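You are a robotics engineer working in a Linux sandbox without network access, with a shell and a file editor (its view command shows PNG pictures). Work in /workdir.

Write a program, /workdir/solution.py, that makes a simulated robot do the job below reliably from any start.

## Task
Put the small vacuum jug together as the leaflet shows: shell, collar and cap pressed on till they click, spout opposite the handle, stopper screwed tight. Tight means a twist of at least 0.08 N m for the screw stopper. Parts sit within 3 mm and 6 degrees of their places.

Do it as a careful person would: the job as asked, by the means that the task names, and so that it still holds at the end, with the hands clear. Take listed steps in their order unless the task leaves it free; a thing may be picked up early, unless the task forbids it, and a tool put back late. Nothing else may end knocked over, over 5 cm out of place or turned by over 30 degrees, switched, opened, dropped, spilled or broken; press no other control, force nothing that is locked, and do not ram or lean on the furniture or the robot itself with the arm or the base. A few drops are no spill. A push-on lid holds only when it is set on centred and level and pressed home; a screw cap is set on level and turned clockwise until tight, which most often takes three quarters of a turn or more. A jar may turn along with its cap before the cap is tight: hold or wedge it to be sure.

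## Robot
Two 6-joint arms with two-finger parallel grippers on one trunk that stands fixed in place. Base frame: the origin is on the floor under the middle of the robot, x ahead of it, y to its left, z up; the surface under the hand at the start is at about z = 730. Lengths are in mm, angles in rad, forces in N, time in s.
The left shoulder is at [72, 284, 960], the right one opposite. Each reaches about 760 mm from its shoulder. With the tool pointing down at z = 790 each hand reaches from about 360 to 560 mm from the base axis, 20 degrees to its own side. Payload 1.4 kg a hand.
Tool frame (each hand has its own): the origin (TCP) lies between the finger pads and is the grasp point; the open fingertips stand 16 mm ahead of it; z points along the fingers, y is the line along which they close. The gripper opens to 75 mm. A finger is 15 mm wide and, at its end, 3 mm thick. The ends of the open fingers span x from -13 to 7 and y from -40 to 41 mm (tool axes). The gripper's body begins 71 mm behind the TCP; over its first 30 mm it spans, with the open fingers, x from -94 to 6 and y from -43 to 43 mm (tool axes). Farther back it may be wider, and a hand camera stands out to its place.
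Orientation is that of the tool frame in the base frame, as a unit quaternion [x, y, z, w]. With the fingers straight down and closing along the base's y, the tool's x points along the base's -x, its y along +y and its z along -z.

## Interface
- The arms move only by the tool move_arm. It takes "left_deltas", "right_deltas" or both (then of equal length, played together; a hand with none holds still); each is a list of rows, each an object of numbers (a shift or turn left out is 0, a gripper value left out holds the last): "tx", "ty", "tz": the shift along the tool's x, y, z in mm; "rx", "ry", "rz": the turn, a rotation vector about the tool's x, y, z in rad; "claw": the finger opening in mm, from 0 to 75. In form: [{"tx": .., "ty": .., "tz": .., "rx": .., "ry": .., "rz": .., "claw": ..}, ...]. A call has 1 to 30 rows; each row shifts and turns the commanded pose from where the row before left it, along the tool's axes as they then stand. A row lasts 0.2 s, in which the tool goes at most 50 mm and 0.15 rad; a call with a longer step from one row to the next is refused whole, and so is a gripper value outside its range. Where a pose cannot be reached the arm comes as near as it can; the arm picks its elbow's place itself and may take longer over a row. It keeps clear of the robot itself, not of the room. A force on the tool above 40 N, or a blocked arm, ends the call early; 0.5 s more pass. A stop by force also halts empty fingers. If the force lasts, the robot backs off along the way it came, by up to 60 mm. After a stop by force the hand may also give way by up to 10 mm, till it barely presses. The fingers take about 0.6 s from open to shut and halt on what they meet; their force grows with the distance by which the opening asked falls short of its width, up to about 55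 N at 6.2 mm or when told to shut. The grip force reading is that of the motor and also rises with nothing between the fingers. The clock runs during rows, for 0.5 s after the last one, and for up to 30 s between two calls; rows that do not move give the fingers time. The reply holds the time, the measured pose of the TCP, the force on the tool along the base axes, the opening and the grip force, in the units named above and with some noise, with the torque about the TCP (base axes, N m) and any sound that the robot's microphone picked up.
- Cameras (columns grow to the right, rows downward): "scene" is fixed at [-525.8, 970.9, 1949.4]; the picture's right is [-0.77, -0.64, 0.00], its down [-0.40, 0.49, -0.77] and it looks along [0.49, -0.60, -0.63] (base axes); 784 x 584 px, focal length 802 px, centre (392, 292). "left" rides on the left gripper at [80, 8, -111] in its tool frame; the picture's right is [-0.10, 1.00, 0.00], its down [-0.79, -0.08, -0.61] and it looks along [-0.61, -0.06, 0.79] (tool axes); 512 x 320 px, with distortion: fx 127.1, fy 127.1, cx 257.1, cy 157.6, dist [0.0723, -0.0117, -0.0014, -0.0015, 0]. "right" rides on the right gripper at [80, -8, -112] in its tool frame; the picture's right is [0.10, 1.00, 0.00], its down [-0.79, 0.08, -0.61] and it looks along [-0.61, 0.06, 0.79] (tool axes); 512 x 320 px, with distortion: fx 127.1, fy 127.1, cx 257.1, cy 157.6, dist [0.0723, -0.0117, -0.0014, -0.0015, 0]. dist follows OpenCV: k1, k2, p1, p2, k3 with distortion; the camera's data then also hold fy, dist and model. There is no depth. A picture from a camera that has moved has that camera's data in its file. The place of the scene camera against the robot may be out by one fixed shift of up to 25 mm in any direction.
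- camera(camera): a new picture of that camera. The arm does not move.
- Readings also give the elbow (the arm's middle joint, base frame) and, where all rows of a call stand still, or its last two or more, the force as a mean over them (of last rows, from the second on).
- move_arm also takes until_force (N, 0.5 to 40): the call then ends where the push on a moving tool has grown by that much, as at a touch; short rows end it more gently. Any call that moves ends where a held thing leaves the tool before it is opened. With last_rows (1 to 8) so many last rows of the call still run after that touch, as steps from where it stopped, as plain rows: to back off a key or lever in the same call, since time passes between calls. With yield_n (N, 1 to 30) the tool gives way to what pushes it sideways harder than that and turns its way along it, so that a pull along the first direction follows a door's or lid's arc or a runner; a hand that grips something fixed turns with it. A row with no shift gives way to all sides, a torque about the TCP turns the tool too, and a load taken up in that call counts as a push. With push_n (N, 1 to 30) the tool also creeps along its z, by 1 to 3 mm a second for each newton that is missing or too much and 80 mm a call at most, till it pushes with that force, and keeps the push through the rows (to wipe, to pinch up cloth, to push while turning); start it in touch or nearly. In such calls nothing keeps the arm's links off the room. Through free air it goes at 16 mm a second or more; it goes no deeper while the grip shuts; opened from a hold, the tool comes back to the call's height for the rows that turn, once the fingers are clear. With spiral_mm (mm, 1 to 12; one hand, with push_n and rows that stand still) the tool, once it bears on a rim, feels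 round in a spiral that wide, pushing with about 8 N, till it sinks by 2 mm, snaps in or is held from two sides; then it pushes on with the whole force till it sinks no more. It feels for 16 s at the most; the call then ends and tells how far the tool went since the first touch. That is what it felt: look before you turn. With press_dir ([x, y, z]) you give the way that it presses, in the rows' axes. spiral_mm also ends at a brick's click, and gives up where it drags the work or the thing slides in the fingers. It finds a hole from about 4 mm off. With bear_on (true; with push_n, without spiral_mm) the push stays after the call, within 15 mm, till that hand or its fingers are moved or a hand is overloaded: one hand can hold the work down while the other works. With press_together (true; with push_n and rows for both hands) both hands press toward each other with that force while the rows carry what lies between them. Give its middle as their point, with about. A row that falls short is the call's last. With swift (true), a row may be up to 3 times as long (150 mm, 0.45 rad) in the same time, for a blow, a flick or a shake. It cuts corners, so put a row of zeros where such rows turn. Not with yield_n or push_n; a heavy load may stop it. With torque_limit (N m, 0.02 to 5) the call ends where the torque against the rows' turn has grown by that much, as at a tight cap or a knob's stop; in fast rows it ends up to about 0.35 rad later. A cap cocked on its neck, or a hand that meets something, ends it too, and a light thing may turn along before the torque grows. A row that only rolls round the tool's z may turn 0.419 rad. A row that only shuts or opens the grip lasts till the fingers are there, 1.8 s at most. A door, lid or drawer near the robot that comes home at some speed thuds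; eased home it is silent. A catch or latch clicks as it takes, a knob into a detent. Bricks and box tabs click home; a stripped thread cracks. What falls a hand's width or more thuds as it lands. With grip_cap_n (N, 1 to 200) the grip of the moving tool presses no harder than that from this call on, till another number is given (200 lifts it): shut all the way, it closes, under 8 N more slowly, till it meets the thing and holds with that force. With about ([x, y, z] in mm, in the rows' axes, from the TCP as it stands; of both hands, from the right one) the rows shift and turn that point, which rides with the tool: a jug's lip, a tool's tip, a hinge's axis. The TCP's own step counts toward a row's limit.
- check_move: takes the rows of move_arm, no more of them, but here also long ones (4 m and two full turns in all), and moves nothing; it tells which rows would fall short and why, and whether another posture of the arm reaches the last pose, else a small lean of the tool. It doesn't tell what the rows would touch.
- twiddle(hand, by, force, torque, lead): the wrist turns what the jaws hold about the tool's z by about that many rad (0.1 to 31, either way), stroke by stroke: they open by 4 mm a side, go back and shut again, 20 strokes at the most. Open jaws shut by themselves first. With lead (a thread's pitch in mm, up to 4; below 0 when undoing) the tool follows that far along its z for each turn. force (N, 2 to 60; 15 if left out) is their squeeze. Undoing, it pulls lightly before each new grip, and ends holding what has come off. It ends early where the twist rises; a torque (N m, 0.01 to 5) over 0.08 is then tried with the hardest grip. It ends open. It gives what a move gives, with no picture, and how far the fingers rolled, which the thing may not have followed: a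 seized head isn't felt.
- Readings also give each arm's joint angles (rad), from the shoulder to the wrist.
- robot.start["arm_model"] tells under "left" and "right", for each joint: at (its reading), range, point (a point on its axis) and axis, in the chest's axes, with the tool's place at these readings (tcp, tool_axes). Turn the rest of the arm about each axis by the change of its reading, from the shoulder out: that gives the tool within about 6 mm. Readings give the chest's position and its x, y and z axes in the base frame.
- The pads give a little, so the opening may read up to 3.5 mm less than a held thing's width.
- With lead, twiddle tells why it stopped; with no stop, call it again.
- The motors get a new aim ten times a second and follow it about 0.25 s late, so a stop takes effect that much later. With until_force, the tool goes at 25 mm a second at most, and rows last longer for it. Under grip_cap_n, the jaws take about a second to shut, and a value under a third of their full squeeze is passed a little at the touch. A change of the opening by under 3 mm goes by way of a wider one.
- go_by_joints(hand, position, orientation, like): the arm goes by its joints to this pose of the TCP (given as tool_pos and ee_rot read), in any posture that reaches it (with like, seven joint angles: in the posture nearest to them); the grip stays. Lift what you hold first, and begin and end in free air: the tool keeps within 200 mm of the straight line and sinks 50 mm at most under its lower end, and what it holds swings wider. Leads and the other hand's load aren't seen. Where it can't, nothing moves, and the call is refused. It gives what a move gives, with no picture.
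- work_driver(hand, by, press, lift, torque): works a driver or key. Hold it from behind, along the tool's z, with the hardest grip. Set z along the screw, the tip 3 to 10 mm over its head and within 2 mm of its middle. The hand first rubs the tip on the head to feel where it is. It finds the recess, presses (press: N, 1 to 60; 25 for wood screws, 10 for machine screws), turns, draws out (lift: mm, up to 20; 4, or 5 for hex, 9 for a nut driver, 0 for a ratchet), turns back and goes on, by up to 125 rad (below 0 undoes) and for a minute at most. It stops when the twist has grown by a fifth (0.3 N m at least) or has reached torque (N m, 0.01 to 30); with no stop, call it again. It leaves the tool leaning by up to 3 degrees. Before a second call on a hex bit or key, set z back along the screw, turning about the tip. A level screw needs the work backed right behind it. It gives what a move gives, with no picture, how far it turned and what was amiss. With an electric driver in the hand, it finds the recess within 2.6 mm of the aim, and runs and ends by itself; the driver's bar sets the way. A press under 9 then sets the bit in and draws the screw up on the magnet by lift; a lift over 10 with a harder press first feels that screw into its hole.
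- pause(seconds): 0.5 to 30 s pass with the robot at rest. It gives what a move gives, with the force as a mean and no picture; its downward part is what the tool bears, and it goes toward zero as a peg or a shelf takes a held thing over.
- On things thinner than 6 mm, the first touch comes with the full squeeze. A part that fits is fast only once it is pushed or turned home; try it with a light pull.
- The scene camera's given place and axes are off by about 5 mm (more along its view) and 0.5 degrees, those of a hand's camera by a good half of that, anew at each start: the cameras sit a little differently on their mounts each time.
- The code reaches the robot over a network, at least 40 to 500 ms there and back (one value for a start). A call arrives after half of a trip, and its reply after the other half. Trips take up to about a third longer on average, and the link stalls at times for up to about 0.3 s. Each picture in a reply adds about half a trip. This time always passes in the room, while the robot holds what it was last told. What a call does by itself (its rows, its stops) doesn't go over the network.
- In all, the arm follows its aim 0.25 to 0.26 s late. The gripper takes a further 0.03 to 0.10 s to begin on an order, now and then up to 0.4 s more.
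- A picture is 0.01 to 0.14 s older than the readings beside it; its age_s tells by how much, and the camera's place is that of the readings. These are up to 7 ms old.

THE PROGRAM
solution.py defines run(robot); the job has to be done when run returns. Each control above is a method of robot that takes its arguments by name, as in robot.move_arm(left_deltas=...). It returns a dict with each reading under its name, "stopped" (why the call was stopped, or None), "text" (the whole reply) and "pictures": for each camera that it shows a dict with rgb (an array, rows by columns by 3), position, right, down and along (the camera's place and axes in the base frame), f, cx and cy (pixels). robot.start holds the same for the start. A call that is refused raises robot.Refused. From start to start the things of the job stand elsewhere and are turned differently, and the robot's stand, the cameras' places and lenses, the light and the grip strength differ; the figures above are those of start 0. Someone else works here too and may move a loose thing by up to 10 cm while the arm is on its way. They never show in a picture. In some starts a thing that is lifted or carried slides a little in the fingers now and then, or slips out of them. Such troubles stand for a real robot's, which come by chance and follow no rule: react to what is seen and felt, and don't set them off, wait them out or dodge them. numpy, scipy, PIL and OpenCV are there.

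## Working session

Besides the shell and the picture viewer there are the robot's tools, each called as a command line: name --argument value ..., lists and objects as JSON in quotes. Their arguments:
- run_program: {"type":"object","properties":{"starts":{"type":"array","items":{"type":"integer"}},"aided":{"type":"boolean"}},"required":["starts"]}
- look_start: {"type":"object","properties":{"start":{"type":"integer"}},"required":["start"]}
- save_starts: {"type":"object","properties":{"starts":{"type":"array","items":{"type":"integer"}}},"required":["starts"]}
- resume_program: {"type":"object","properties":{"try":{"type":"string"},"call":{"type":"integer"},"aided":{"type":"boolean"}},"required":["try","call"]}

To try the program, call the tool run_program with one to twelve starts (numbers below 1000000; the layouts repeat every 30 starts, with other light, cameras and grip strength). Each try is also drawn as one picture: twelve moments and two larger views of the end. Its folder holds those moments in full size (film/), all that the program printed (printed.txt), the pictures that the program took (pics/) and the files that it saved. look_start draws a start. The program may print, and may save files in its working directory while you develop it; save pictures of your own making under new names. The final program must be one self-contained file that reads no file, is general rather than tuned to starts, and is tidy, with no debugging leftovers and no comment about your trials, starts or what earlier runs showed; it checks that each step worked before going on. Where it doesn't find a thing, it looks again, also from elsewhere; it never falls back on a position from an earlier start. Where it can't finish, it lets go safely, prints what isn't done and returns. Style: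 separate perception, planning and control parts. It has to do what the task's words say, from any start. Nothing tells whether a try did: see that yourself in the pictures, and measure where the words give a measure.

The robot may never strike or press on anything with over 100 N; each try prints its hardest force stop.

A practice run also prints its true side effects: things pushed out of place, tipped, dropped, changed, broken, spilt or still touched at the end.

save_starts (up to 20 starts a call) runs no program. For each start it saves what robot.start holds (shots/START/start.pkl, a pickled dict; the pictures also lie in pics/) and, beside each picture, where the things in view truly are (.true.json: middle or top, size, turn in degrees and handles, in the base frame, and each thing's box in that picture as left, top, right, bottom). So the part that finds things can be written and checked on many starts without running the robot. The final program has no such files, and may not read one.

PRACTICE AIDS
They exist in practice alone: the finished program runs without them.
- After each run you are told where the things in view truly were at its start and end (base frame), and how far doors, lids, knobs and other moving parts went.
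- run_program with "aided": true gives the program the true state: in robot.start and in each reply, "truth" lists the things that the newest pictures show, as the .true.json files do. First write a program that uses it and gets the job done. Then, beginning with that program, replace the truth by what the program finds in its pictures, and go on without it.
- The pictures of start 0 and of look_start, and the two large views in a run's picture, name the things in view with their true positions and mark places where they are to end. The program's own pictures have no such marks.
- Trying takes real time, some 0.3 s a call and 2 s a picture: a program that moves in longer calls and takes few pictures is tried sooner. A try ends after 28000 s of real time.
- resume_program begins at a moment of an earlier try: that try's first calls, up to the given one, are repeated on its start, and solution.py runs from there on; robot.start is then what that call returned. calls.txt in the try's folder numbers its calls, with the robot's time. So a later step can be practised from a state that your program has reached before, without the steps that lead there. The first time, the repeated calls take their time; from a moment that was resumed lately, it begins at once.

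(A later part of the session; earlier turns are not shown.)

```bash
cd /workdir; cat src/g_job.py
```

```text
# ======================================================================================
# Job
# ======================================================================================

SEEN = 0.22
SURVEY = 7
ATTEMPTS = 8
STEPS = list(PARTS)[1:]
FAULTS = (Trouble, ArithmeticError, LookupError, RuntimeError, ValueError)
SEATED = [0.7, 0.7, 0.3, 0.4 * DEG, 0.4 * DEG, 2 * DEG]
PRESSES = (4, 8, 12, 16, 21, 26)
LAID_ON = {"collar": 4, "stopper": Thread.DEPTH + 4.5}  # height above the seat at which the fingers let go
SEARCH = [(0, 0), (0, 0)] + [r * np.array([np.cos(2.4 * k), np.sin(2.4 * k)]) for k, r in enumerate(np.linspace(0.7, 2.4, 10))]


class Job:
    """The leaflet's steps."""

    def __init__(self, robot):
        self.world = World(robot.start)
        self.arms = Arms(robot, self.world)
        self.screwed, self.fitted, self.done, self.hushed = Thread(), [], [], 0

    # ---- looking

    def look(self, *cameras):
        """Takes pictures into the filter. Gives, for each part in view, how well they bear it out."""
        support = {}
        for camera in cameras:
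            for name, (value, _) in fit_picture(self.world, self.arms.picture(camera), list(self.world.parent)).items():
                support[name] = max(value, support.get(name, 0))
        return support

    def confirm(self, name, *cameras):
        support = self.look(*cameras)
        if support.get(name, 0) < SEEN:
            raise Trouble("the %s is not where it should be" % name)
        return support

    def check_hold(self, name, hand, *cameras, slide=1.0):
        """Measures anew how the part lies in the fingers."""
        self.feel_hold(name, hand)
        self.world.loosen(name, slide * np.array([1, 0.1, 1, 0.3 * DEG, 1.2 * DEG, 0.3 * DEG]), PINCH)
        if name == "shell":
            self.world.loosen_turn(name, slide * 1.3 * DEG)
        support = self.look(*cameras, hand)
        if support.get(name, 0) < SEEN:
            self.find_swing(name, hand)
            raise Trouble("the %s does not lie in the fingers as it did" % name)
        return support

    def find_swing(self, name, hand):
        """Looks how far a held part has swung about the line between the fingers."""
        world, picture, memory = self.world, self.arms.picture(hand), self.world.memory()
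        world.put(name, hand, best_swing(world, picture, name, PINCH), [2, 0.6, 2, DEG, 3 * DEG, DEG])
        if fit_picture(world, picture, [name]).get(name, [0])[0] < 2 * SEEN:
            world.recall(memory)

    def outlooks(self, search):
        """Takes the cameras to one place after another, and names the camera that is ready."""
        world, arms = self.world, self.arms
        for hand in HANDS:
            self.park(hand)
        yield "scene"
        for hand in HANDS:
            yield from (hand for q in survey_postures(world, hand) if arms.travel(hand, q))
            self.park(hand)
        for _ in range(8):
            point = search.next_place()
            hand = min(HANDS, key=lambda h: np.linalg.norm(point - world.kin[h].base))
            self.park(OTHER[hand])
            points = point + 40 * np.vstack([np.eye(3)[:2], -np.eye(3)[:2]])
            if any(arms.travel(hand, q) for q in viewpoints(world, hand, points, distance=260, elevation=60 * DEG)):
                yield hand

    def find(self, *cameras, pictures=1):
        """Looks till the place of every part is known: first with the cameras as they stand, then from elsewhere."""
        world, search = self.world, Search(self.world)
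        for camera in itertools.chain(cameras, self.outlooks(search)):
            search.add(self.arms.picture(camera))
            if len(search.album) >= pictures and not world.missing():
                break
        search.refit(fine=True)
        world.known = np.vstack([world.known] + [world.pose(name).p[:2] for name in world.loose() if name not in world.fallen])

    def find_jug(self):
        """Looks for the jug round the place where it stood."""
        largest = max(self.world.jug(), key=lambda name: SHAPES[name].bound)
        if self.look("scene", *HANDS).get(largest, 0) < SEEN:
            for hand in HANDS:
                self.park(hand)
            self.world.loosen("foot", [45, 45, 0, 0, 0, 0])
            self.look("scene", *HANDS)

    def feel_hold(self, name, hand):
        if self.world.gaps[hand] < SHUT or abs(self.world.gaps[hand] - PARTS[name].width + 1) > 3.5:
            raise Trouble("the fingers do not hold the %s" % name)

    def watch(self, hand, points, busy, elevation):
        """Brings a hand's camera to where it sees the points well, clear of the other arm's postures `busy`."""
        world, other = self.world, OTHER[hand]
        keep_off = np.vstack([world.arm_balls(other, Joints(q), OPEN) for q in busy])
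        across = (world.tool(other, Joints(busy[-1])) @ world.mount[other]).p - points.mean(0)
        distance = 125 + 0.55 * np.ptp(points[:, 2])
        any(self.arms.travel(hand, q) for q in viewpoints(world, hand, points, across, keep_off, distance, elevation))

    def watch_seat(self, name, hand, busy):
        seat, ring = seat_of(self.world, name).p, 28 * np.vstack([np.eye(3)[:2], -np.eye(3)[:2]])
        top = np.clip(headroom(self.world, name) + 14, 0, 30) + SHAPES[name].height
        self.watch(hand, np.vstack([seat + ring, seat + ring + UP * top]), busy, (35 if name == "collar" else 20) * DEG)

    def close_views(self, name, *elevations):
        """Takes the nearer hand's camera to a part, each time from another side, and names it when it is there."""
        world, across = self.world, None
        for elevation in elevations:
            points = placed(world.pose(name), SHAPES[name].balls())[:, :3]
            hand = min(HANDS, key=lambda h: np.linalg.norm(points.mean(0) - world.kin[h].base))
            self.park(OTHER[hand])
            any(self.arms.travel(hand, q) for q in viewpoints(world, hand, points, across, distance=190, elevation=elevation * DEG))
            yield hand
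            across = (world.tool(hand) @ world.mount[hand]).p - points.mean(0)

    def need(self, name):
        if name in self.world.missing():
            raise Trouble("cannot find the " + name)

    def inspect(self, name):
        """Looks at a part from near by till its handle or spout is found."""
        self.need(name)
        views = self.close_views(name, 60, 60, 60)
        while name in self.world.votes:
            if (hand := next(views, None)) is None:
                raise Trouble("it is not clear which way the %s is turned" % name)
            self.confirm(name, hand)

    def examine(self, name):
        """Finds out how a fallen part has come to rest."""
        self.need(name)
        if choose_rest(self.world, [self.arms.picture(hand) for hand in self.close_views(name, 55, 30, 40)], name) < 2 * SEEN:
            self.world.forget(name)
            raise Trouble("it is not clear how the %s lies" % name)

    # ---- moving

    def go(self, hand, goal, then=()):
        """Travels to a posture; the other arm first makes room for it and for the postures `then`."""
        world, other = self.world, OTHER[hand]
        load = Room(world, hand).load
        mine = np.vstack([np.vstack([world.arm_balls(hand, Joints(q), OPEN), placed(world.tool(hand, Joints(q)), load)])
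                          for q in [*np.linspace(self.arms.read(hand), goal, 5)[1:], *then]])
        if ball_gap(mine, world.arm_balls(other)) < 35:
            self.park(other)
        if not self.arms.travel(hand, goal):
            self.park(other)
            if not self.arms.travel(hand, goal, (22, 12, 6)):
                raise Trouble("no free way for the %s arm" % hand)

    def park(self, hand):
        if sweep(self.arms.read(hand), parked(self.world, hand)) > 30:
            self.arms.travel(hand, parked(self.world, hand), (22, 12, 6))

    def holding_at(self, name, hand, pose):
        """The tool's pose that gives the held part this pose."""
        return pose @ self.world.relative(hand, name)

    # ---- handling

    def grip(self, name, move, force=FIRM):
        world, arms, hand = self.world, self.arms, move.hand

        def at(lift=0.0):
            return move.tool(name, world.pose(name)).shifted(UP * lift)

        q = arms.posture(hand, at())
        arms.fingers(hand, opening(name))
        self.go(hand, Room(world, hand).raised(q, SHAPES[name].height - PARTS[name].tip + 30), [q])
        world.loosen(name, [2, 2, 0, 0, 0, 0])
        self.confirm(name, hand)
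        arms.follow(hand, [arms.posture(hand, at(lift)) for lift in (25, 17, 9)], 12)
        arms.settle(hand, at(6), rounds=1)
        self.confirm(name, hand)
        world.failed[hand].append(q)
        if not arms.settle(hand, at(), within=1.2) and np.linalg.norm(world.tool(hand).apply(PINCH) - at().apply(PINCH)) > 5:
            raise Trouble("the hand does not get to the %s" % name)
        arms.fingers(hand, 0, force)
        self.feel_hold(name, hand)
        tool, pose = world.tool(hand), world.pose(name)
        aside = (tool.local(pose.apply(UP * PARTS[name].tip))[1] + PARTS[name].aside) * tool.R[:, 1]
        world.put(name, hand, pose.shifted(-aside), [0.3, 0.6, 0.3, 0.2 * DEG, 0.2 * DEG, 1.5 * DEG])
        world.loosen(name, [1.2, 0, 1.2, 0.7 * DEG, 1.2 * DEG, 0.7 * DEG], PINCH)

    def take(self, name, move):
        arms, hand = self.arms, move.hand
        self.grip(name, move)
        arms.weight[hand] = PARTS[name].weight
        arms.follow(hand, [Room(self.world, hand).raised(arms.read(hand), 28)], 6)
        self.check_hold(name, hand)

    def let_go(self, name, hand, parent):
        world, arms = self.world, self.arms
        arms.weight[hand] = 0
        arms.relax(hand)
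        pose = world.pose(name)
        arms.fingers(hand, opening(name))
        world.put(name, parent, pose, [1.5, 1.5, 2, 2 * DEG, 2 * DEG, 3 * DEG])
        room, q = Room(world, hand), arms.read(hand)
        arms.follow(hand, [room.raised(q, h) for h in np.linspace(0, SHAPES[name].height - PARTS[name].tip + 28, 5)[1:]], 7)

    def put_down(self, name, hand, goal):
        """Puts the held part on the table."""
        world, arms = self.world, self.arms
        q = arms.posture(hand, self.holding_at(name, hand, goal))
        self.go(hand, Room(world, hand).raised(q, 28), [q])
        with contextlib.suppress(Trouble):
            self.check_hold(name, hand, slide=3)
        arms.settle(hand, self.holding_at(name, hand, goal.shifted(UP * 12)), within=2.5)
        for _ in range(3):
            arms.glide(hand, self.holding_at(name, hand, goal.shifted(-2 * UP)))
            if world.pose(name).p[2] < goal.p[2] + 1:
                break
        self.let_go(name, hand, None)
        pose = world.pose(name)
        attitude = rot(UP * rotvec(pose.R @ goal.R.T)[2]) @ goal.R
        world.put_on_table(name, resting(name, middle_of(name, pose)[:2], attitude), 2)
        if name not in world.fallen:
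            self.confirm(name, hand)

    # ---- setting a part on the jug

    def over_seat(self, name, turn, height):
        seat = seat_of(self.world, name)
        return Pose(seat.p + UP * height, seat.R if name == "collar" else turn)

    def height(self, name):
        return self.world.pose(name).p[2] - seat_of(self.world, name).p[2]

    def past(self, name, gate):
        """From the gate to the part's point that has to pass it."""
        own, other, level = gate
        return self.world.pose(name).apply(UP * own) - self.world.pose(other).apply(UP * level)

    def bring(self, name, hand, turn):
        """Holds the part over the jug, with the other hand's camera looking on."""
        world, arms = self.world, self.arms
        clear = headroom(world, name) + 14
        high, low = (arms.posture(hand, self.holding_at(name, hand, self.over_seat(name, turn, h))) for h in (clear, 0))
        self.go(hand, high, [low])
        self.feel_hold(name, hand)
        self.watch_seat(name, OTHER[hand], [high, low])
        support = self.check_hold(name, hand, OTHER[hand], slide=3)
        if max(support.get(other, 0) for other in world.jug()) < SEEN:
            raise Trouble("the jug is not where it stood")
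        if self.past(name, PARTS[name].gates[0])[2] > 20:
            arms.settle(hand, self.holding_at(name, hand, self.over_seat(name, turn, clear - 4)), world.relative(name, hand).p, 1.5)

    def tap(self, name, hand, turn, gate, offset, free, look):
        """Aims the part at a gate from a little above, and dips it in."""
        world, arms = self.world, self.arms
        own, other, level = gate

        def start():
            goal = self.over_seat(name, turn, 0)
            goal.p = world.pose(other).apply(UP * level) + np.append(offset, -own)
            return arms.dipped(hand, arms.posture(hand, self.holding_at(name, hand, goal)), -7)

        def miss():
            _, points, axes = world.true_chain(hand, world.joints[hand])
            course = np.cross(axes[1], world.pose(name).apply(UP * own) - points[1])
            away = self.past(name, gate)
            return np.linalg.norm((away - course * away[2] / course[2])[:2] - offset) + max(0, abs(away[2] - 7) - 4)

        if self.past(name, gate)[2] > 12:
            arms.glide(hand, world.tool(hand, Joints(start())))
        elif self.past(name, gate)[2] < 3:
            arms.dip(hand, self.past(name, gate)[2] - 6)
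        if look:
            arms.sway(hand, [start()], learn=0.6 * free)
            self.check_hold(name, hand, OTHER[hand])
        for turn_no in range(8):
            if miss() < (0.4 if free else 0.8) + 0.06 * turn_no:
                break
            arms.sway(hand, [start()], learn=0.45 if free else 0.2)
        for _ in range(2):
            arms.dip(hand, self.past(name, gate)[2] + 6)
            if self.past(name, gate)[2] < -3:
                break

    def thread(self, name, hand, turn):
        """Takes the part through its gates."""
        gates = PARTS[name].gates
        misses = dict.fromkeys(gates, 0)
        while ahead := [gate for gate in gates if self.past(name, gate)[2] > -3]:
            gate = ahead[0]
            if misses[gate] == len(SEARCH):
                raise Trouble("the %s does not go on the %s" % (name, gate[1]))
            if misses[gate]:
                self.jostle(gate[1])
            self.tap(name, hand, turn, gate, np.array(SEARCH[misses[gate]]), gate is gates[0], gate is gates[0] or misses[gate])
            self.feel_hold(name, hand)
            misses[gate] += 1

    def jostle(self, name):
        """Allows for what a touch may have done to the jug."""
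        self.world.loosen("foot", [0.7, 0.7, 0, 0, 0, 0.5 * DEG])
        if name == "liner":
            self.world.loosen(name, [0.2, 0.2, 0, 0.3 * DEG, 0.3 * DEG, 0])

    def sink(self, name, hand, turn, level=-2):
        """Lowers the part till it rests, or to a level above its seat."""
        while (height := self.height(name)) > level + 3:
            self.arms.glide(hand, self.holding_at(name, hand, self.over_seat(name, turn, max(height - 16, level))))
< truncated lines 314-337 >
...    return sum(PARTS[name].clicks for name in self.fitted) > self.arms.heard.count("snap") - self.arms.heard.count("pop")

    def set_on(self, name, hand, turn):
        """Takes the held part to its place. Stopper and collar are only laid on, and centre themselves."""
        self.bring(name, hand, turn)
        self.listen()
        self.thread(name, hand, turn)
        if name in LAID_ON:
            self.sink(name, hand, turn, LAID_ON[name])
        else:
            self.push_home(name, hand, turn)
        self.let_go(name, hand, PARTS[name].on)
        self.jostle(None)
        self.check_set(name, hand, OTHER[hand])

    def push_home(self, name, hand, turn):
        self.sink(name, hand, turn)
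        if PARTS[name].clicks:
            if not self.press(name, hand, PRESSES):
                raise Trouble("the %s did not click" % name)
        else:
            if self.height(name) > 1.5:
                self.press(name, hand, (3,))
            self.check_hold(name, hand, OTHER[hand])
            if self.height(name) > 3.5:
                raise Trouble("the %s does not go down to its place" % name)

    def check_set(self, name, *cameras):
        return self.check_thread(Thread.DEPTH, *cameras) if name == "stopper" else self.check_seat(name, *cameras)

    def spout_error(self):
        return abs(wrap(self.world.pose("collar").yaw - seat_of(self.world, "collar").yaw))

    def aim_spout(self, hand):
        """Turns the held collar, which lies loose on the neck, till its spout is opposite the handle."""
        for _ in range(3):
            if self.spout_error() > 1.2 * DEG and not self.clicked:
                self.arms.glide(hand, self.holding_at("collar", hand, self.over_seat("collar", None, 2)))

    def check_thread(self, height, *cameras):
        """Measures how high the stopper stands on its thread."""
        world, seat = self.world, seat_of(self.world, "stopper")
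        world.put("stopper", "collar", seat.shifted(UP * height), [0.8, 0.8, 2, 1.5 * DEG, 1.5 * DEG, 0])
        self.confirm("stopper", *cameras)
        if world.pose("stopper").tilt > 4 * DEG or self.height("stopper") > Thread.DEPTH + 2.5:
            raise Trouble("the stopper does not sit on its thread")
        return self.height("stopper")

    def stroke(self, hand, pitch, azimuths, thread):
        """Grips the stopper and turns it till the wrist's range ends or it is tight. Gives the last azimuth."""
        world, arms, azimuth, grip = self.world, self.arms, azimuths[0], thread.grip
        arms.settle(hand, stopper_grasp(world, azimuth, pitch, thread.height), rounds=4)
        arms.fingers(hand, 0, grip)
        self.feel_hold("stopper", hand)
        while azimuth > azimuths[-1] + 0.5 * DEG and thread.grip < grip + 3 and not (thread.tight or self.gaping):
            step = min(thread.step, azimuth - azimuths[-1])
            azimuth -= step
            arms.weight[hand] = -thread.bearing
            arms.follow(hand, [arms.posture(hand, stopper_grasp(world, azimuth, pitch, thread.height - 1))], 12)
            thread.note(step, arms.twist(hand, world.pose("stopper").p))
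        arms.weight[hand] = 0
        arms.relax(hand)
        arms.fingers(hand, opening("stopper"))
        self.jostle(None)
        return azimuth

    def screw(self):
        """Screws the stopper down stroke by stroke. The hand comes and goes in the middle of its range."""
        world, arms, thread = self.world, self.arms, self.screwed
        hand, pitch, azimuths = plan_strokes(world)
        azimuth = middle = azimuths[len(azimuths) // 2]

        def swing(start, end):
            return [arms.posture(hand, stopper_grasp(world, between, pitch, thread.height + 3))
                    for between in np.linspace(start, end, 2 + int(abs(end - start) / (12 * DEG)))]

        busy, low = swing(azimuths[0], azimuths[-1]), swing(middle, middle)[0]
        arms.fingers(hand, opening("stopper"))
        self.go(hand, Room(world, hand).raised(low, 45), busy)
        self.watch_seat("stopper", OTHER[hand], busy[::2] + [low])
        self.check_thread(thread.height, hand, OTHER[hand])
        arms.settle(hand, stopper_grasp(world, middle, pitch, thread.height + 24), within=2.5, rounds=3)
        arms.line(hand, stopper_grasp(world, middle, pitch, thread.height + 3))
        while not (thread.tight or self.gaping):
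            if thread.turned > 3 * thread.TURNS:
                raise Trouble("the stopper does not get tight")
            arms.follow(hand, swing(azimuth, azimuths[0]), 20)
            thread.seen(self.check_thread(thread.height, hand, OTHER[hand]))
            azimuth = self.stroke(hand, pitch, azimuths, thread)
        arms.follow(hand, swing(azimuth, middle), 20)
        arms.follow(hand, [Room(world, hand).raised(arms.read(hand), height) for height in (15, 30, 45)], 8)
        if not thread.tight:
            raise Trouble("a joint of the jug has come apart")
        world.put("stopper", "collar", seat_of(world, "stopper"), [0.8, 0.8, 2, 1.5 * DEG, 1.5 * DEG, 0])
        self.check_seat("stopper", hand, OTHER[hand])

    def check_seat(self, name, *cameras):
        """Makes sure that the part sits in its place, and from then on takes it to be there."""
        world, part = self.world, PARTS[name]
        self.confirm(name, *cameras)
        pose, seat = world.pose(name), seat_of(world, name)
        if np.linalg.norm(pose.p - seat.p) > 3.5 or pose.tilt > 4 * DEG:
            raise Trouble("the %s does not sit in its place" % name)
        world.put(name, part.on, Pose(np.append((pose.p + seat.p)[:2] / 2, seat.p[2]), rot(UP * pose.yaw)), SEATED)

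    def fit(self, name):
        if name in self.world.jug():
            return self.reseat(name)
        for needed in (name, "collar") if name == "shell" else (name,):
            self.inspect(needed)
        for _ in range(3):
            move, last = plan_move(self.world, name)
            self.take(name, move)
            if last:
                return self.set_on(name, move.hand, move.goal.R)
            self.put_down(name, move.hand, move.goal)
        raise Trouble("the %s cannot be brought to the jug" % name)

    def place_foot(self):
        self.inspect("foot")
        move = plan_site(self.world)
        if move is not None:
            self.take("foot", move)
            self.put_down("foot", move.hand, move.goal)

    # ---- putting things right

    def withdraw(self, name, hand):
        """Lifts a held part straight off the jug."""
        world = self.world
        if name not in world.jug() and "foot" in world.jug() and PARTS[name].on in world.parent:
            lift = headroom(world, name) + 14 - self.height(name)
            if lift > 0 and np.linalg.norm((world.pose(name).p - seat_of(world, name).p)[:2]) < 40:
                self.arms.relax(hand)
                self.arms.glide(hand, world.tool(hand).shifted(UP * lift))

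    def turn_over(self, name):
        """Gives a fallen part a quarter turn: a light one by the wrist, a heavy one swings upright in a loose grip."""
        world, arms, heavy = self.world, self.arms, PARTS[name].heavy
        world.votes.pop(name, None)
        cost, move = turning_grip(world, name, world.pose(name))
        if not np.isfinite(cost):
            raise Trouble("no arm can take the fallen " + name)
        hand = move.hand
        self.grip(name, move, 14 if heavy else FIRM)
        arms.weight[hand] = PARTS[name].weight
        room, q = Room(world, hand), arms.read(hand)
        arms.follow(hand, [room.raised(q, h) for h in np.linspace(0, SHAPES[name].height if heavy else 28, 6)[1:]], 6)
        if heavy:
            arms.fingers(hand, 0, FIRM)
            world.put(name, hand, hanging(world, name, PINCH), [3, 0.6, 3, DEG, 5 * DEG, DEG])
            self.find_swing(name, hand)
        self.check_hold(name, hand, slide=2)
        self.put_down(name, hand, plan_set_aside(world, name, hand))

    def stand_up(self, name):
        for _ in range(5):
            self.examine(name)
            if self.world.pose(name).upright:
                self.world.doubt_lug(name)
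                return self.world.fallen.pop(name)
            self.turn_over(name)
        raise Trouble("the %s does not stay upright" % name)

    def reseat(self, name):
        """Looks again at a part that was let go on the jug; if it does not sit right, it is set on anew."""
        world, part, support = self.world, PARTS[name], 0
        world.loosen(name, [2, 2, 3, 4 * DEG, 4 * DEG, 2 * DEG])
        for hand in HANDS:
            self.park(OTHER[hand])
            self.watch_seat(name, hand, [self.arms.read(OTHER[hand])])
            support = max(support, self.look(hand).get(name, 0))
        if name == "stopper" and self.screwed.turned:
            return None
        with contextlib.suppress(Trouble):
            return self.check_set(name, hand)
        if part.clicks and self.clicked:
            return world.put(name, part.on, self.over_seat(name, rot(UP * world.pose(name).yaw), 0), SEATED)
        if support < SEEN:
            world.lose(name)
            raise Trouble("the %s is not on the jug" % name)
        move = plan_regrip(world, name, world.pose(name))
        self.grip(name, move)
        self.arms.weight[move.hand] = part.weight
        self.withdraw(name, move.hand)
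        return self.set_on(name, move.hand, move.goal.R)

    def press_shoulder(self):
        """Presses the shell on the foot with the open fingertips, beside the collar."""
        world, arms = self.world, self.arms
        pose = seat_of(world, "collar").shifted(-44 * UP)
        move = plan_regrip(world, "collar", pose)
        hand, tool = move.hand, grasp("collar", pose, move.azimuth, move.pitch)
        top = max(world.pose(name).p[2] + SHAPES[name].height for name in world.jug())
        above = tool.shifted(UP * (top + 15 - pose.p[2] - PARTS["collar"].tip))
        arms.fingers(hand, OPEN)
        self.go(hand, Room(world, hand).raised(arms.posture(hand, tool), above.p[2] - tool.p[2]), [arms.posture(hand, tool)])
        self.confirm("shell", hand)
        arms.settle(hand, above, rounds=2)
        self.listen()
        arms.glide(hand, tool)
        self.press("shell", hand, PRESSES[:3])
        arms.relax(hand)
        arms.glide(hand, above)

    def fasten(self, name):
        """Grips a part that lies on the jug, turns it right and presses it home."""
        world = self.world
        world.loosen(name, [1, 1, 1, DEG, DEG, 6 * DEG])
        world.doubt_lug(name, 50 * DEG)
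        self.inspect(name)
        move = plan_regrip(world, name, world.pose(name))
        self.grip(name, move, 15)
        self.listen()
        if name == "collar":
            self.aim_spout(move.hand)
        self.press(name, move.hand, PRESSES[:4])
        self.let_go(name, move.hand, PARTS[name].on)
        self.jostle(None)
        self.check_seat(name, move.hand)

    def close_joints(self):
        """The clicks and pops tell whether a joint is open, but not which: presses one after the other home."""
        for name in ("cap", "collar", "shell"):
            if name in self.fitted and self.gaping:
                self.press_shoulder() if name == "shell" else self.fasten(name)
        if self.gaping:
            raise Trouble("a joint of the jug is not fast")

    def free_hands(self):
        """Puts down what a hand still holds, and takes both hands up and away from the parts."""
        world, arms = self.world, self.arms
        for hand in HANDS:
            if world.gaps[hand] < SHUT or hand not in world.parent.values():
                arms.weight[hand] = 0
            arms.relax(hand)
            for name in [name for name, parent in world.parent.items() if parent == hand]:
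                if world.gaps[hand] < SHUT:
                    world.lose(name)
                elif name in self.fitted or PARTS[name].clicks and self.clicked and self.height(name) < 4:
                    self.let_go(name, hand, PARTS[name].on)
                else:
                    self.withdraw(name, hand)
                    self.find_jug() if len(world.jug()) > 1 else self.find(hand, OTHER[hand], "scene")
                    self.put_down(name, hand, plan_set_aside(world, name, hand))
            if SHUT < world.gaps[hand] < OPEN - 2:
                arms.fingers(hand, min(OPEN, world.gaps[hand] + 16))
            room = Room(world, hand)
            if room.clearance(arms.read(hand)) < 10:
                arms.follow(hand, [room.raised(arms.read(hand), height) for height in (15, 30, 45)], 8)
            arms.fingers(hand, OPEN)

    def recover(self, name, attempt):
        """After a trouble: frees the hands, and finds out anew where the jug and the part are."""
        world, afresh = self.world, attempt % 3 == 0
        self.free_hands()
        if afresh:
            world.doubt()
        if len(world.jug()) > 1:
            self.find_jug()
        if name in world.loose() + world.missing():
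            world.lose(name) if attempt > 1 else world.forget(name)
        self.find(*sorted(HANDS, key=lambda hand: world.tool(hand).p[2]), "scene", pictures=SURVEY + 3 if afresh else 1)

    # ---- the whole job

    def step(self, name):
        self.find("scene")
        self.close_joints()
        if name == "buffer":
            self.place_foot()
        if name not in self.fitted:
            if name in self.world.fallen:
                self.stand_up(name)
            self.fit(name)
            if name == "stopper":
                self.screw()
            self.fitted.append(name)
        self.close_joints()
        self.done.append(name)

    def insist(self, name):
        """Does a step, and after a trouble puts things right and tries again."""
        self.world.failed = {hand: [] for hand in HANDS}
        for attempt in range(ATTEMPTS):
            try:
                if attempt:
                    self.recover(name, attempt)
                return self.step(name)
            except FAULTS as trouble:
                print("Trouble with the %s: %s" % (name, trouble))
        raise Trouble("gave up on the " + name)

    def clear_hands(self):
        for action in self.free_hands, *(functools.partial(self.park, hand) for hand in HANDS):
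            with contextlib.suppress(*FAULTS):
                action()

    def work(self):
        self.find(pictures=SURVEY)
        for name in STEPS:
            self.insist(name)

    def unfinished(self):
        askew = "collar" in self.done and self.spout_error() > 6 * DEG
        return [name for name in STEPS if name not in self.done] + ["spout opposite the handle"] * int(askew)


def run(robot):
    job = Job(robot)
    try:
        job.work()
    except FAULTS as trouble:
        print("Stopped: %s" % trouble)
    job.clear_hands()
    left = job.unfinished()
    print("Not done: " + ", ".join(left) if left else "The jug is put together.")
```

```bash
cd /workdir; cat src/b_world.py; cat runs/049_start304/printed.txt; cat t30.py t70.py
```

```text
# ======================================================================================
# Perception
# ======================================================================================

class Picture:
    """One camera picture with its lens, and the pose that the robot gave for it."""

    def __init__(self, camera, data):
        self.camera, self.rgb = camera, np.asarray(data["rgb"])
        self.given = Pose(data["position"], nearest_rotation(np.array([data["right"], data["down"], data["along"]]).T))
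        self.focal = np.array([data["f"], data.get("fy", data["f"])], float)
        self.centre = np.array([data["cx"], data["cy"]], float)
        self.dist = np.array(data.get("dist", np.zeros(5)), float)
        self.size = np.array(self.rgb.shape[1::-1])
        self.smooth = cv2.GaussianBlur(self.rgb.astype(np.float32), (0, 0), 0.6)
        self.light = cv2.GaussianBlur((self.rgb.astype(np.float32) / 255) ** 2.2, (0, 0), 0.6)
        self.edges = edge_maps(self)
        self.joints, self.gaps = {}, {}

    def project(self, local):
        """Pixels of points given in the camera's frame."""
        depth = np.maximum(local[..., 2], 1e-3)
        x, y = local[..., 0] / depth, local[..., 1] / depth
        k1, k2, p1, p2, k3 = self.dist
        r2 = np.minimum(x * x + y * y, 5.0)
        gain = 1 + r2 * (k1 + r2 * (k2 + r2 * k3))
        return np.stack([x * gain + 2 * p1 * x * y + p2 * (r2 + 2 * x * x),
                         y * gain + p1 * (r2 + 2 * y * y) + 2 * p2 * x * y], -1) * self.focal + self.centre

    def shows(self, local, border=4):
        pixels = self.project(local)
        return (((pixels >= border) & (pixels < self.size - 1 - border)).all(-1)
                & (local[..., 2] > 0.47 * np.linalg.norm(local, axis=-1)))

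    def light_at(self, pixels):
        return cv2.remap(self.light, pixels.astype(np.float32), None, cv2.INTER_CUBIC,
                         borderMode=cv2.BORDER_REPLICATE)


class Joints:
    """An arm's joint readings, with the side of its play on which each gear lies."""

    def __init__(self, q, before=None):
        self.q = q
        self.play = np.zeros(6) if before is None else np.clip(before.play + (q - before.q) / (0.25 * DEG), -1, 1)


LUG_TURNS = np.arange(120) * 3 * DEG


class World:
    """Kalman filter over the errors of the arms and cameras and the poses of the parts.

    A part's pose is held relative to its parent: the table (None), a hand or another part.
    Every frame is returned with the 6 x n matrix that maps the state's errors to its twist.
    """

    ARM_ERRORS = {  # name: (means, standard deviations)
        "zero": (0, np.array([1, 2, 2.5, 4, 3, 3]) * DEG),
        "sag": (np.array([0, 0.04, 0.03, 0.5, 0.55, 0]) * DEG, np.array([0, 0.05, 0.15, 0.3, 0.25, 0]) * DEG),
        "play": (np.array([-0.11, -0.04, -0.02, -0.04, -0.09, -0.06]) * DEG, np.full(6, 0.04 * DEG)),
        "stray": (0, np.array([0.05, 0.05, 0.07, 0.1, 0.1, 0.1]) * DEG),
        "stand": (0, np.array([18, 18, 12, 1.5 * DEG, 1.5 * DEG, 0.1 * DEG])),
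        "mount": (0, np.array([3, 2, 3, 0.3 * DEG, 0.3 * DEG, 0.3 * DEG])),
    }
    SCENE_ERROR = np.array([14, 14, 14, 0.5 * DEG, 0.5 * DEG, 0.5 * DEG])

    def __init__(self, start):
        names = [(h, k) for h in HANDS for k in self.ARM_ERRORS] + ["scene"] + list(SHAPES)
        self.slot = {name: slice(6 * i, 6 * i + 6) for i, name in enumerate(names)}
        self.x, spread = np.zeros(6 * len(names)), np.zeros(6 * len(names))
        for hand, (kind, (mean, deviation)) in itertools.product(HANDS, self.ARM_ERRORS.items()):
            self.x[self.slot[hand, kind]], spread[self.slot[hand, kind]] = mean, deviation
        spread[self.slot["scene"]] = self.SCENE_ERROR
        self.P, self.first_doubt = np.diag(spread ** 2), np.diag(spread ** 2)
        self.kin = {h: Kinematics(start["arm_model"][h], np.array(start["chest position"])) for h in HANDS}
        self.lens = {h: Picture(h, start["pictures"][h]) for h in HANDS}
        self.mount = {h: self.kin[h].tool.inv() @ self.lens[h].given for h in HANDS}
        self.joints = {h: Joints(self.kin[h].at) for h in HANDS}
        self.gaps = {h: start[h + "_finger_gap"] for h in HANDS}
        self.parent, self.base, self.votes = {}, {}, {}
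        self.known = np.zeros((0, 2))            # places where parts have stood, so where the table surely is
        self.fallen = {}                         # parts that may not stand upright, with the places where they were lost
        self.failed = {h: [] for h in HANDS}     # postures of the grips that did not get the present step done

    # ---- arms

    def note_tool(self, hand, read):
        """Takes in a reading of the tool's pose; the stray errors change as the joints turn."""
        q, before = self.kin[hand].inverse(read), self.joints[hand]
        if q is None:
            return
        self.joints[hand] = Joints(q, before)
        s = self.slot[hand, "stray"]
        kept = np.exp(-np.abs(q - before.q) / (15 * DEG) - 0.01)
        self.x[s] *= kept
        self.P[s] *= kept[:, None]
        self.P[:, s] *= kept
        self.P[s, s] += np.diag((1 - kept ** 2) * self.ARM_ERRORS["stray"][1] ** 2)

    def weight_torques(self, hand, q):
        """Rough torques (N m) of the arm's own weight on its joints."""
        tool, points, axes = self.kin[hand].chain(q)
        centres = np.array([points[0], (points[1] + points[2]) / 2, (points[2] + points[3]) / 2,
                            points[4], points[5], tool.apply([-44, 0, -100])])
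        weights = np.array([0, 15, 10, 4.5, 4, 7])
        moments = np.cumsum((centres * weights[:, None])[::-1], 0)[::-1] - points * np.cumsum(weights[::-1])[::-1, None]
        return (moments[:, 0] * axes[:, 1] - moments[:, 1] * axes[:, 0]) / 1000

    def joint_errors(self, hand, joints):
        factors = {"zero": np.ones(6), "sag": self.weight_torques(hand, joints.q), "play": joints.play, "stray": np.ones(6)}
        return sum(self.x[self.slot[hand, k]] * f for k, f in factors.items()), factors

    def stand(self, hand):
        error, base = self.x[self.slot[hand, "stand"]], self.kin[hand].base
        return Pose(base + error[:3], rot(error[3:])) @ Pose(-base)

    def true_chain(self, hand, joints):
        tool, points, axes = self.kin[hand].chain(joints.q + self.joint_errors(hand, joints)[0])
        stand = self.stand(hand)
        return stand @ tool, stand.apply(points), axes @ stand.R.T

    def tool(self, hand, joints=None):
        return self.true_chain(hand, joints or self.joints[hand])[0]

    def reading_for(self, hand, tool):
        """The joint readings at which the tool truly has this pose, or None."""
        q = self.kin[hand].inverse(self.stand(hand).inv() @ tool)
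        if q is None:
            return None
        joints = Joints(q - self.x[self.slot[hand, "zero"]])
        joints.play = self.joints[hand].play
        return q - self.joint_errors(hand, joints)[0]

    def arm_balls(self, hand, joints=None, gap=None, seen_from_hand=False):
        tool, points, _ = self.true_chain(hand, joints or self.joints[hand])
        gripper = placed(tool, gripper_balls(self.gaps[hand] if gap is None else gap))
        return np.vstack([gripper[:-5] if seen_from_hand else gripper, link_balls(points)])

    # ---- frames

    def frame(self, name, joints):
        """World pose and twist matrix of the table (None), a hand or a part."""
        G = np.zeros((6, len(self.x)))
        if name is None:
            return Pose(), G
        if name in HANDS:
            tool, points, axes = self.true_chain(name, joints[name])
            twists = np.vstack([np.cross(axes, tool.p - points).T, axes.T])
            for kind, factor in self.joint_errors(name, joints[name])[1].items():
                G[:, self.slot[name, kind]] = twists * factor
            G[:, self.slot[name, "stand"]] = carry_twist(tool.p - points[0])
            return tool, G
        return self.child(*self.frame(self.parent[name], joints), self.base[name], self.slot[name])

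    def child(self, parent, G, base, slot):
        error = self.x[slot]
        pose = parent @ Pose(base.p + error[:3], rot(error[3:]) @ base.R)
        G = carry_twist(pose.p - parent.p) @ G
        G[:, slot] += np.kron(np.eye(2), parent.R)
        return pose, G

    def camera_frame(self, picture):
        if picture.camera == "scene":
            return self.child(*self.frame(None, None), picture.given, self.slot["scene"])
        hand = picture.camera
        return self.child(*self.frame(hand, picture.joints), self.mount[hand], self.slot[hand, "mount"])

    def stamp(self, picture):
        """Notes in a new picture how the arms stand."""
        if picture.camera in HANDS:
            self.note_tool(picture.camera, picture.given @ self.mount[picture.camera].inv())
        picture.joints, picture.gaps = dict(self.joints), dict(self.gaps)
        return picture

    # ---- parts

    def pose(self, name):
        return self.frame(name, self.joints)[0]

    def relative(self, name, other):
        return self.pose(other).inv() @ self.pose(name)

    def root(self, name):
        """The hand that carries the part, or None if it rests on the table or on what does."""
        while name in self.parent:
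            name = self.parent[name]
        return name

    def jug(self):
        """The foot and the parts that have been set on it."""
        return [name for name in self.parent if name == "foot" or self.parent[name] in PARTS]

    def put(self, name, parent, pose, spread):
        """Starts a part's estimate anew, at a world pose; the spread is in the parent's axes."""
        base = self.pose(parent).inv() @ pose
        s = self.slot[name]
        self.parent[name], self.base[name] = parent, base
        self.x[s], self.P[s], self.P[:, s] = 0, 0, 0
        self.P[s, s] = np.diag(np.square(spread))

    def put_on_table(self, name, pose, spread, lug_known=True):
        self.put(name, None, pose, [spread, spread, 0.2, 0.1 * DEG, 0.1 * DEG, (3 + 6 * np.sin(pose.tilt)) * DEG])
        if not lug_known:
            self.doubt_lug(name)

    def loose(self):
        """The parts that rest on the table and bear nothing."""
        return [name for name, parent in self.parent.items() if parent is None and name not in self.parent.values()]

    def missing(self):
        return [name for name in PARTS if name not in self.parent]

    def lug_found(self, name):
        return len(SHAPES[name].tube) > 0 and name not in self.votes

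    def turn(self, name, angle):
        self.base[name] = self.base[name] @ Pose(R=rot(UP * angle))

    def doubt_lug(self, name, within=np.inf):
        if len(SHAPES[name].tube):
            self.votes[name] = np.where(np.abs(wrap(LUG_TURNS)) < within, 0, -np.inf)

    def vote(self, name, votes):
        """Turns a part to where the pictures have shown its lug; once that is clear, the filter follows it."""
        total = self.votes[name] + votes
        best = total.argmax()
        self.turn(name, LUG_TURNS[best])
        total = self.votes[name] = np.roll(total, -best)
        if total[0] > max(total[np.abs(wrap(LUG_TURNS)) > 20 * DEG].max(), 0) + 8:
            del self.votes[name]

    def loosen(self, name, spread, about=None):
        """Allows for a shift of the part, and for a turn about a point in its parent's frame."""
        s = self.slot[name]
        C = np.eye(6) if about is None else carry_twist(self.base[name].p - about)
        self.P[s, s] += C @ np.diag(np.square(spread)) @ C.T

    def loosen_turn(self, name, spread):
        """Allows for a turn of the part about its own axis."""
        twist = np.r_[0, 0, 0, spread * self.base[name].R[:, 2]]
        self.P[self.slot[name], self.slot[name]] += np.outer(twist, twist)

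    def forget(self, name):
        self.parent.pop(name, None)
        self.votes.pop(name, None)

    def lose(self, name):
        """Gives up a part that may have fallen. The foot is never lifted far enough to tip."""
        if name != "foot":
            self.fallen[name] = self.pose(name).p[None, :2] if name in self.parent else self.fallen.get(name, self.known)
        self.forget(name)

    def doubt(self):
        """Gives up the loose parts, and much of what was learnt about the arms and cameras."""
        for name in self.loose():
            self.forget(name)
        self.P += 0.15 * self.first_doubt
        if "foot" in self.parent:
            self.loosen("foot", [12, 12, 0, 0, 0, 3 * DEG])

    def memory(self):
        return copy.deepcopy((self.x, self.P, self.parent, self.base, self.votes))

    def recall(self, memory):
        self.x, self.P, self.parent, self.base, self.votes = copy.deepcopy(memory)

    def update(self, evidence, rounds=4):
        """Iterated filter step. evidence(round) gives, at the present state, information and pull."""
        prior, eye = self.x.copy(), np.eye(len(self.x))
        for turn in range(rounds):
            information, pull = evidence(turn)
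            gain = np.linalg.solve(eye + self.P @ information, self.P)
            self.x = prior + gain @ (pull + information @ (self.x - prior))
        self.P = (gain + gain.T) / 2


def carry_twist(shift):
    """Moves the reference point of a twist (shift, turn) by `shift`."""
    matrix = np.eye(6)
    matrix[:3, 3:] = -skew(shift)
    return matrix

Trouble with the buffer: the buffer is not where it should be
Trouble with the buffer: 'collar'
Trouble with the buffer: 'infuser'
Trouble with the buffer: 'collar'
Trouble with the buffer: it is not clear how the buffer lies
Trouble with the buffer: 'collar'
Trouble with the seal: the seal is not where it should be
The jug is put together.
from dv import *
from S import *
import sys
def load(run,tag):
    d,arms,n=pickle.load(open(f'runs/{run}/state_{tag}.pk','rb')); d['world'].__dict__.setdefault('fallen',set()); return d['world'],arms,d
if __name__=='__main__':
  for run,tag,name,hand,az,p in (('040_start111','t165','seal','left',59,0),('040_start106','t256','stopper','right',60,27),('040_start106','t316','stopper','left',-105,10)):
    W,arms,d=load(run,tag); R=Room(W,hand); q=reachable(W,hand,grasp(name,W.pose(name),az*DEG,p*DEG))
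    print(run,'q',q/DEG,'now',W.joints[hand].q/DEG,'root',W.root(name),R.clearance(W.joints[hand].q))
    for h in (0,10,20,30,45,60,100): print(h,R.raised(q,h)/DEG,'%.1f %.1f'%(R.clearance(R.raised(q,h)),R.clearance(R.raised(q,h),[name])))
    print(W.kin[hand].limits.T/DEG)
from t30 import *
import json,glob
def pics(run):
    for f in sorted(glob.glob(f'runs/{run}/pics/*.png')):
        n,cam=f.split('/')[-1][:-4].split('_'); d=json.load(open(f[:-4]+'.json')); d['rgb']=cv2.imread(f)[...,::-1].copy(); yield int(n),cam,d
def boot(run,upto):
    start=pickle.load(open(f'shots/{run.split("start")[1]}/start.pkl','rb')); W=World(start); s=Search(W); P=list(pics(run))
    for n,cam,d in P:
        if 0<n<=upto:
            if cam in HANDS: W.joints[OTHER[cam]]=Joints(parked(W,OTHER[cam]))
            s.add(W.stamp(Picture(cam,d)))
    s.refit(fine=True); return W,P
if __name__=='__main__':
    W,P=boot('049_start303',25); print(W.missing(),W.pose('foot').p)
    for n in ('buffer','liner','shell','seal','collar','infuser','stopper','cap'): W.forget(n)
    f=W.pose('foot'); W.put('shell','foot',Pose(f.p+12*UP,rot(UP*(115+180)*DEG)),[.5,.5,.3,.005,.005,.1]); ims=[]
    for n,cam,d in P:
        if n<158 or cam=='scene': continue
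        if n==230: W.put('collar','shell',seat_of(W,'collar'),[1,1,1,.02,.02,.1])
        W.joints[OTHER[cam]]=Joints(parked(W,OTHER[cam])); p=W.stamp(Picture(cam,d)); W.loosen('foot',[.3,.3,0,0,0,0])
        o=''
        fit_picture(W,p,list(W.parent))
        for name in ('shell','collar'):
            for ol in outlines(W,p,[name] if name in W.parent else []):
                mem=W.memory(); W.loosen_turn(name,5*DEG)
                if name=='shell' and 'collar' in W.parent: W.forget('collar')
                for _ in range(2): v=fit_picture(W,p,list(W.parent))
                G=W.frame(name,W.joints)[1][5]; vt=lug_votes(ol); k=vt.argmax()
                o+=' %s %.1f+-%.1f (vote %.0f at %.0f)'%(name,wrap(W.pose(name).yaw-np.pi*(name=='shell'))/DEG,np.sqrt(G@W.P@G)/DEG,vt[k],wrap(ol.pose.yaw+LUG_TURNS[k]-np.pi*(name=='shell'))/DEG); W.recall(mem)
        for name in ('shell','collar'):
            if name in W.parent: W.loosen_turn(name,1*DEG)
        if o: print(n,cam,o,flush=True)
```

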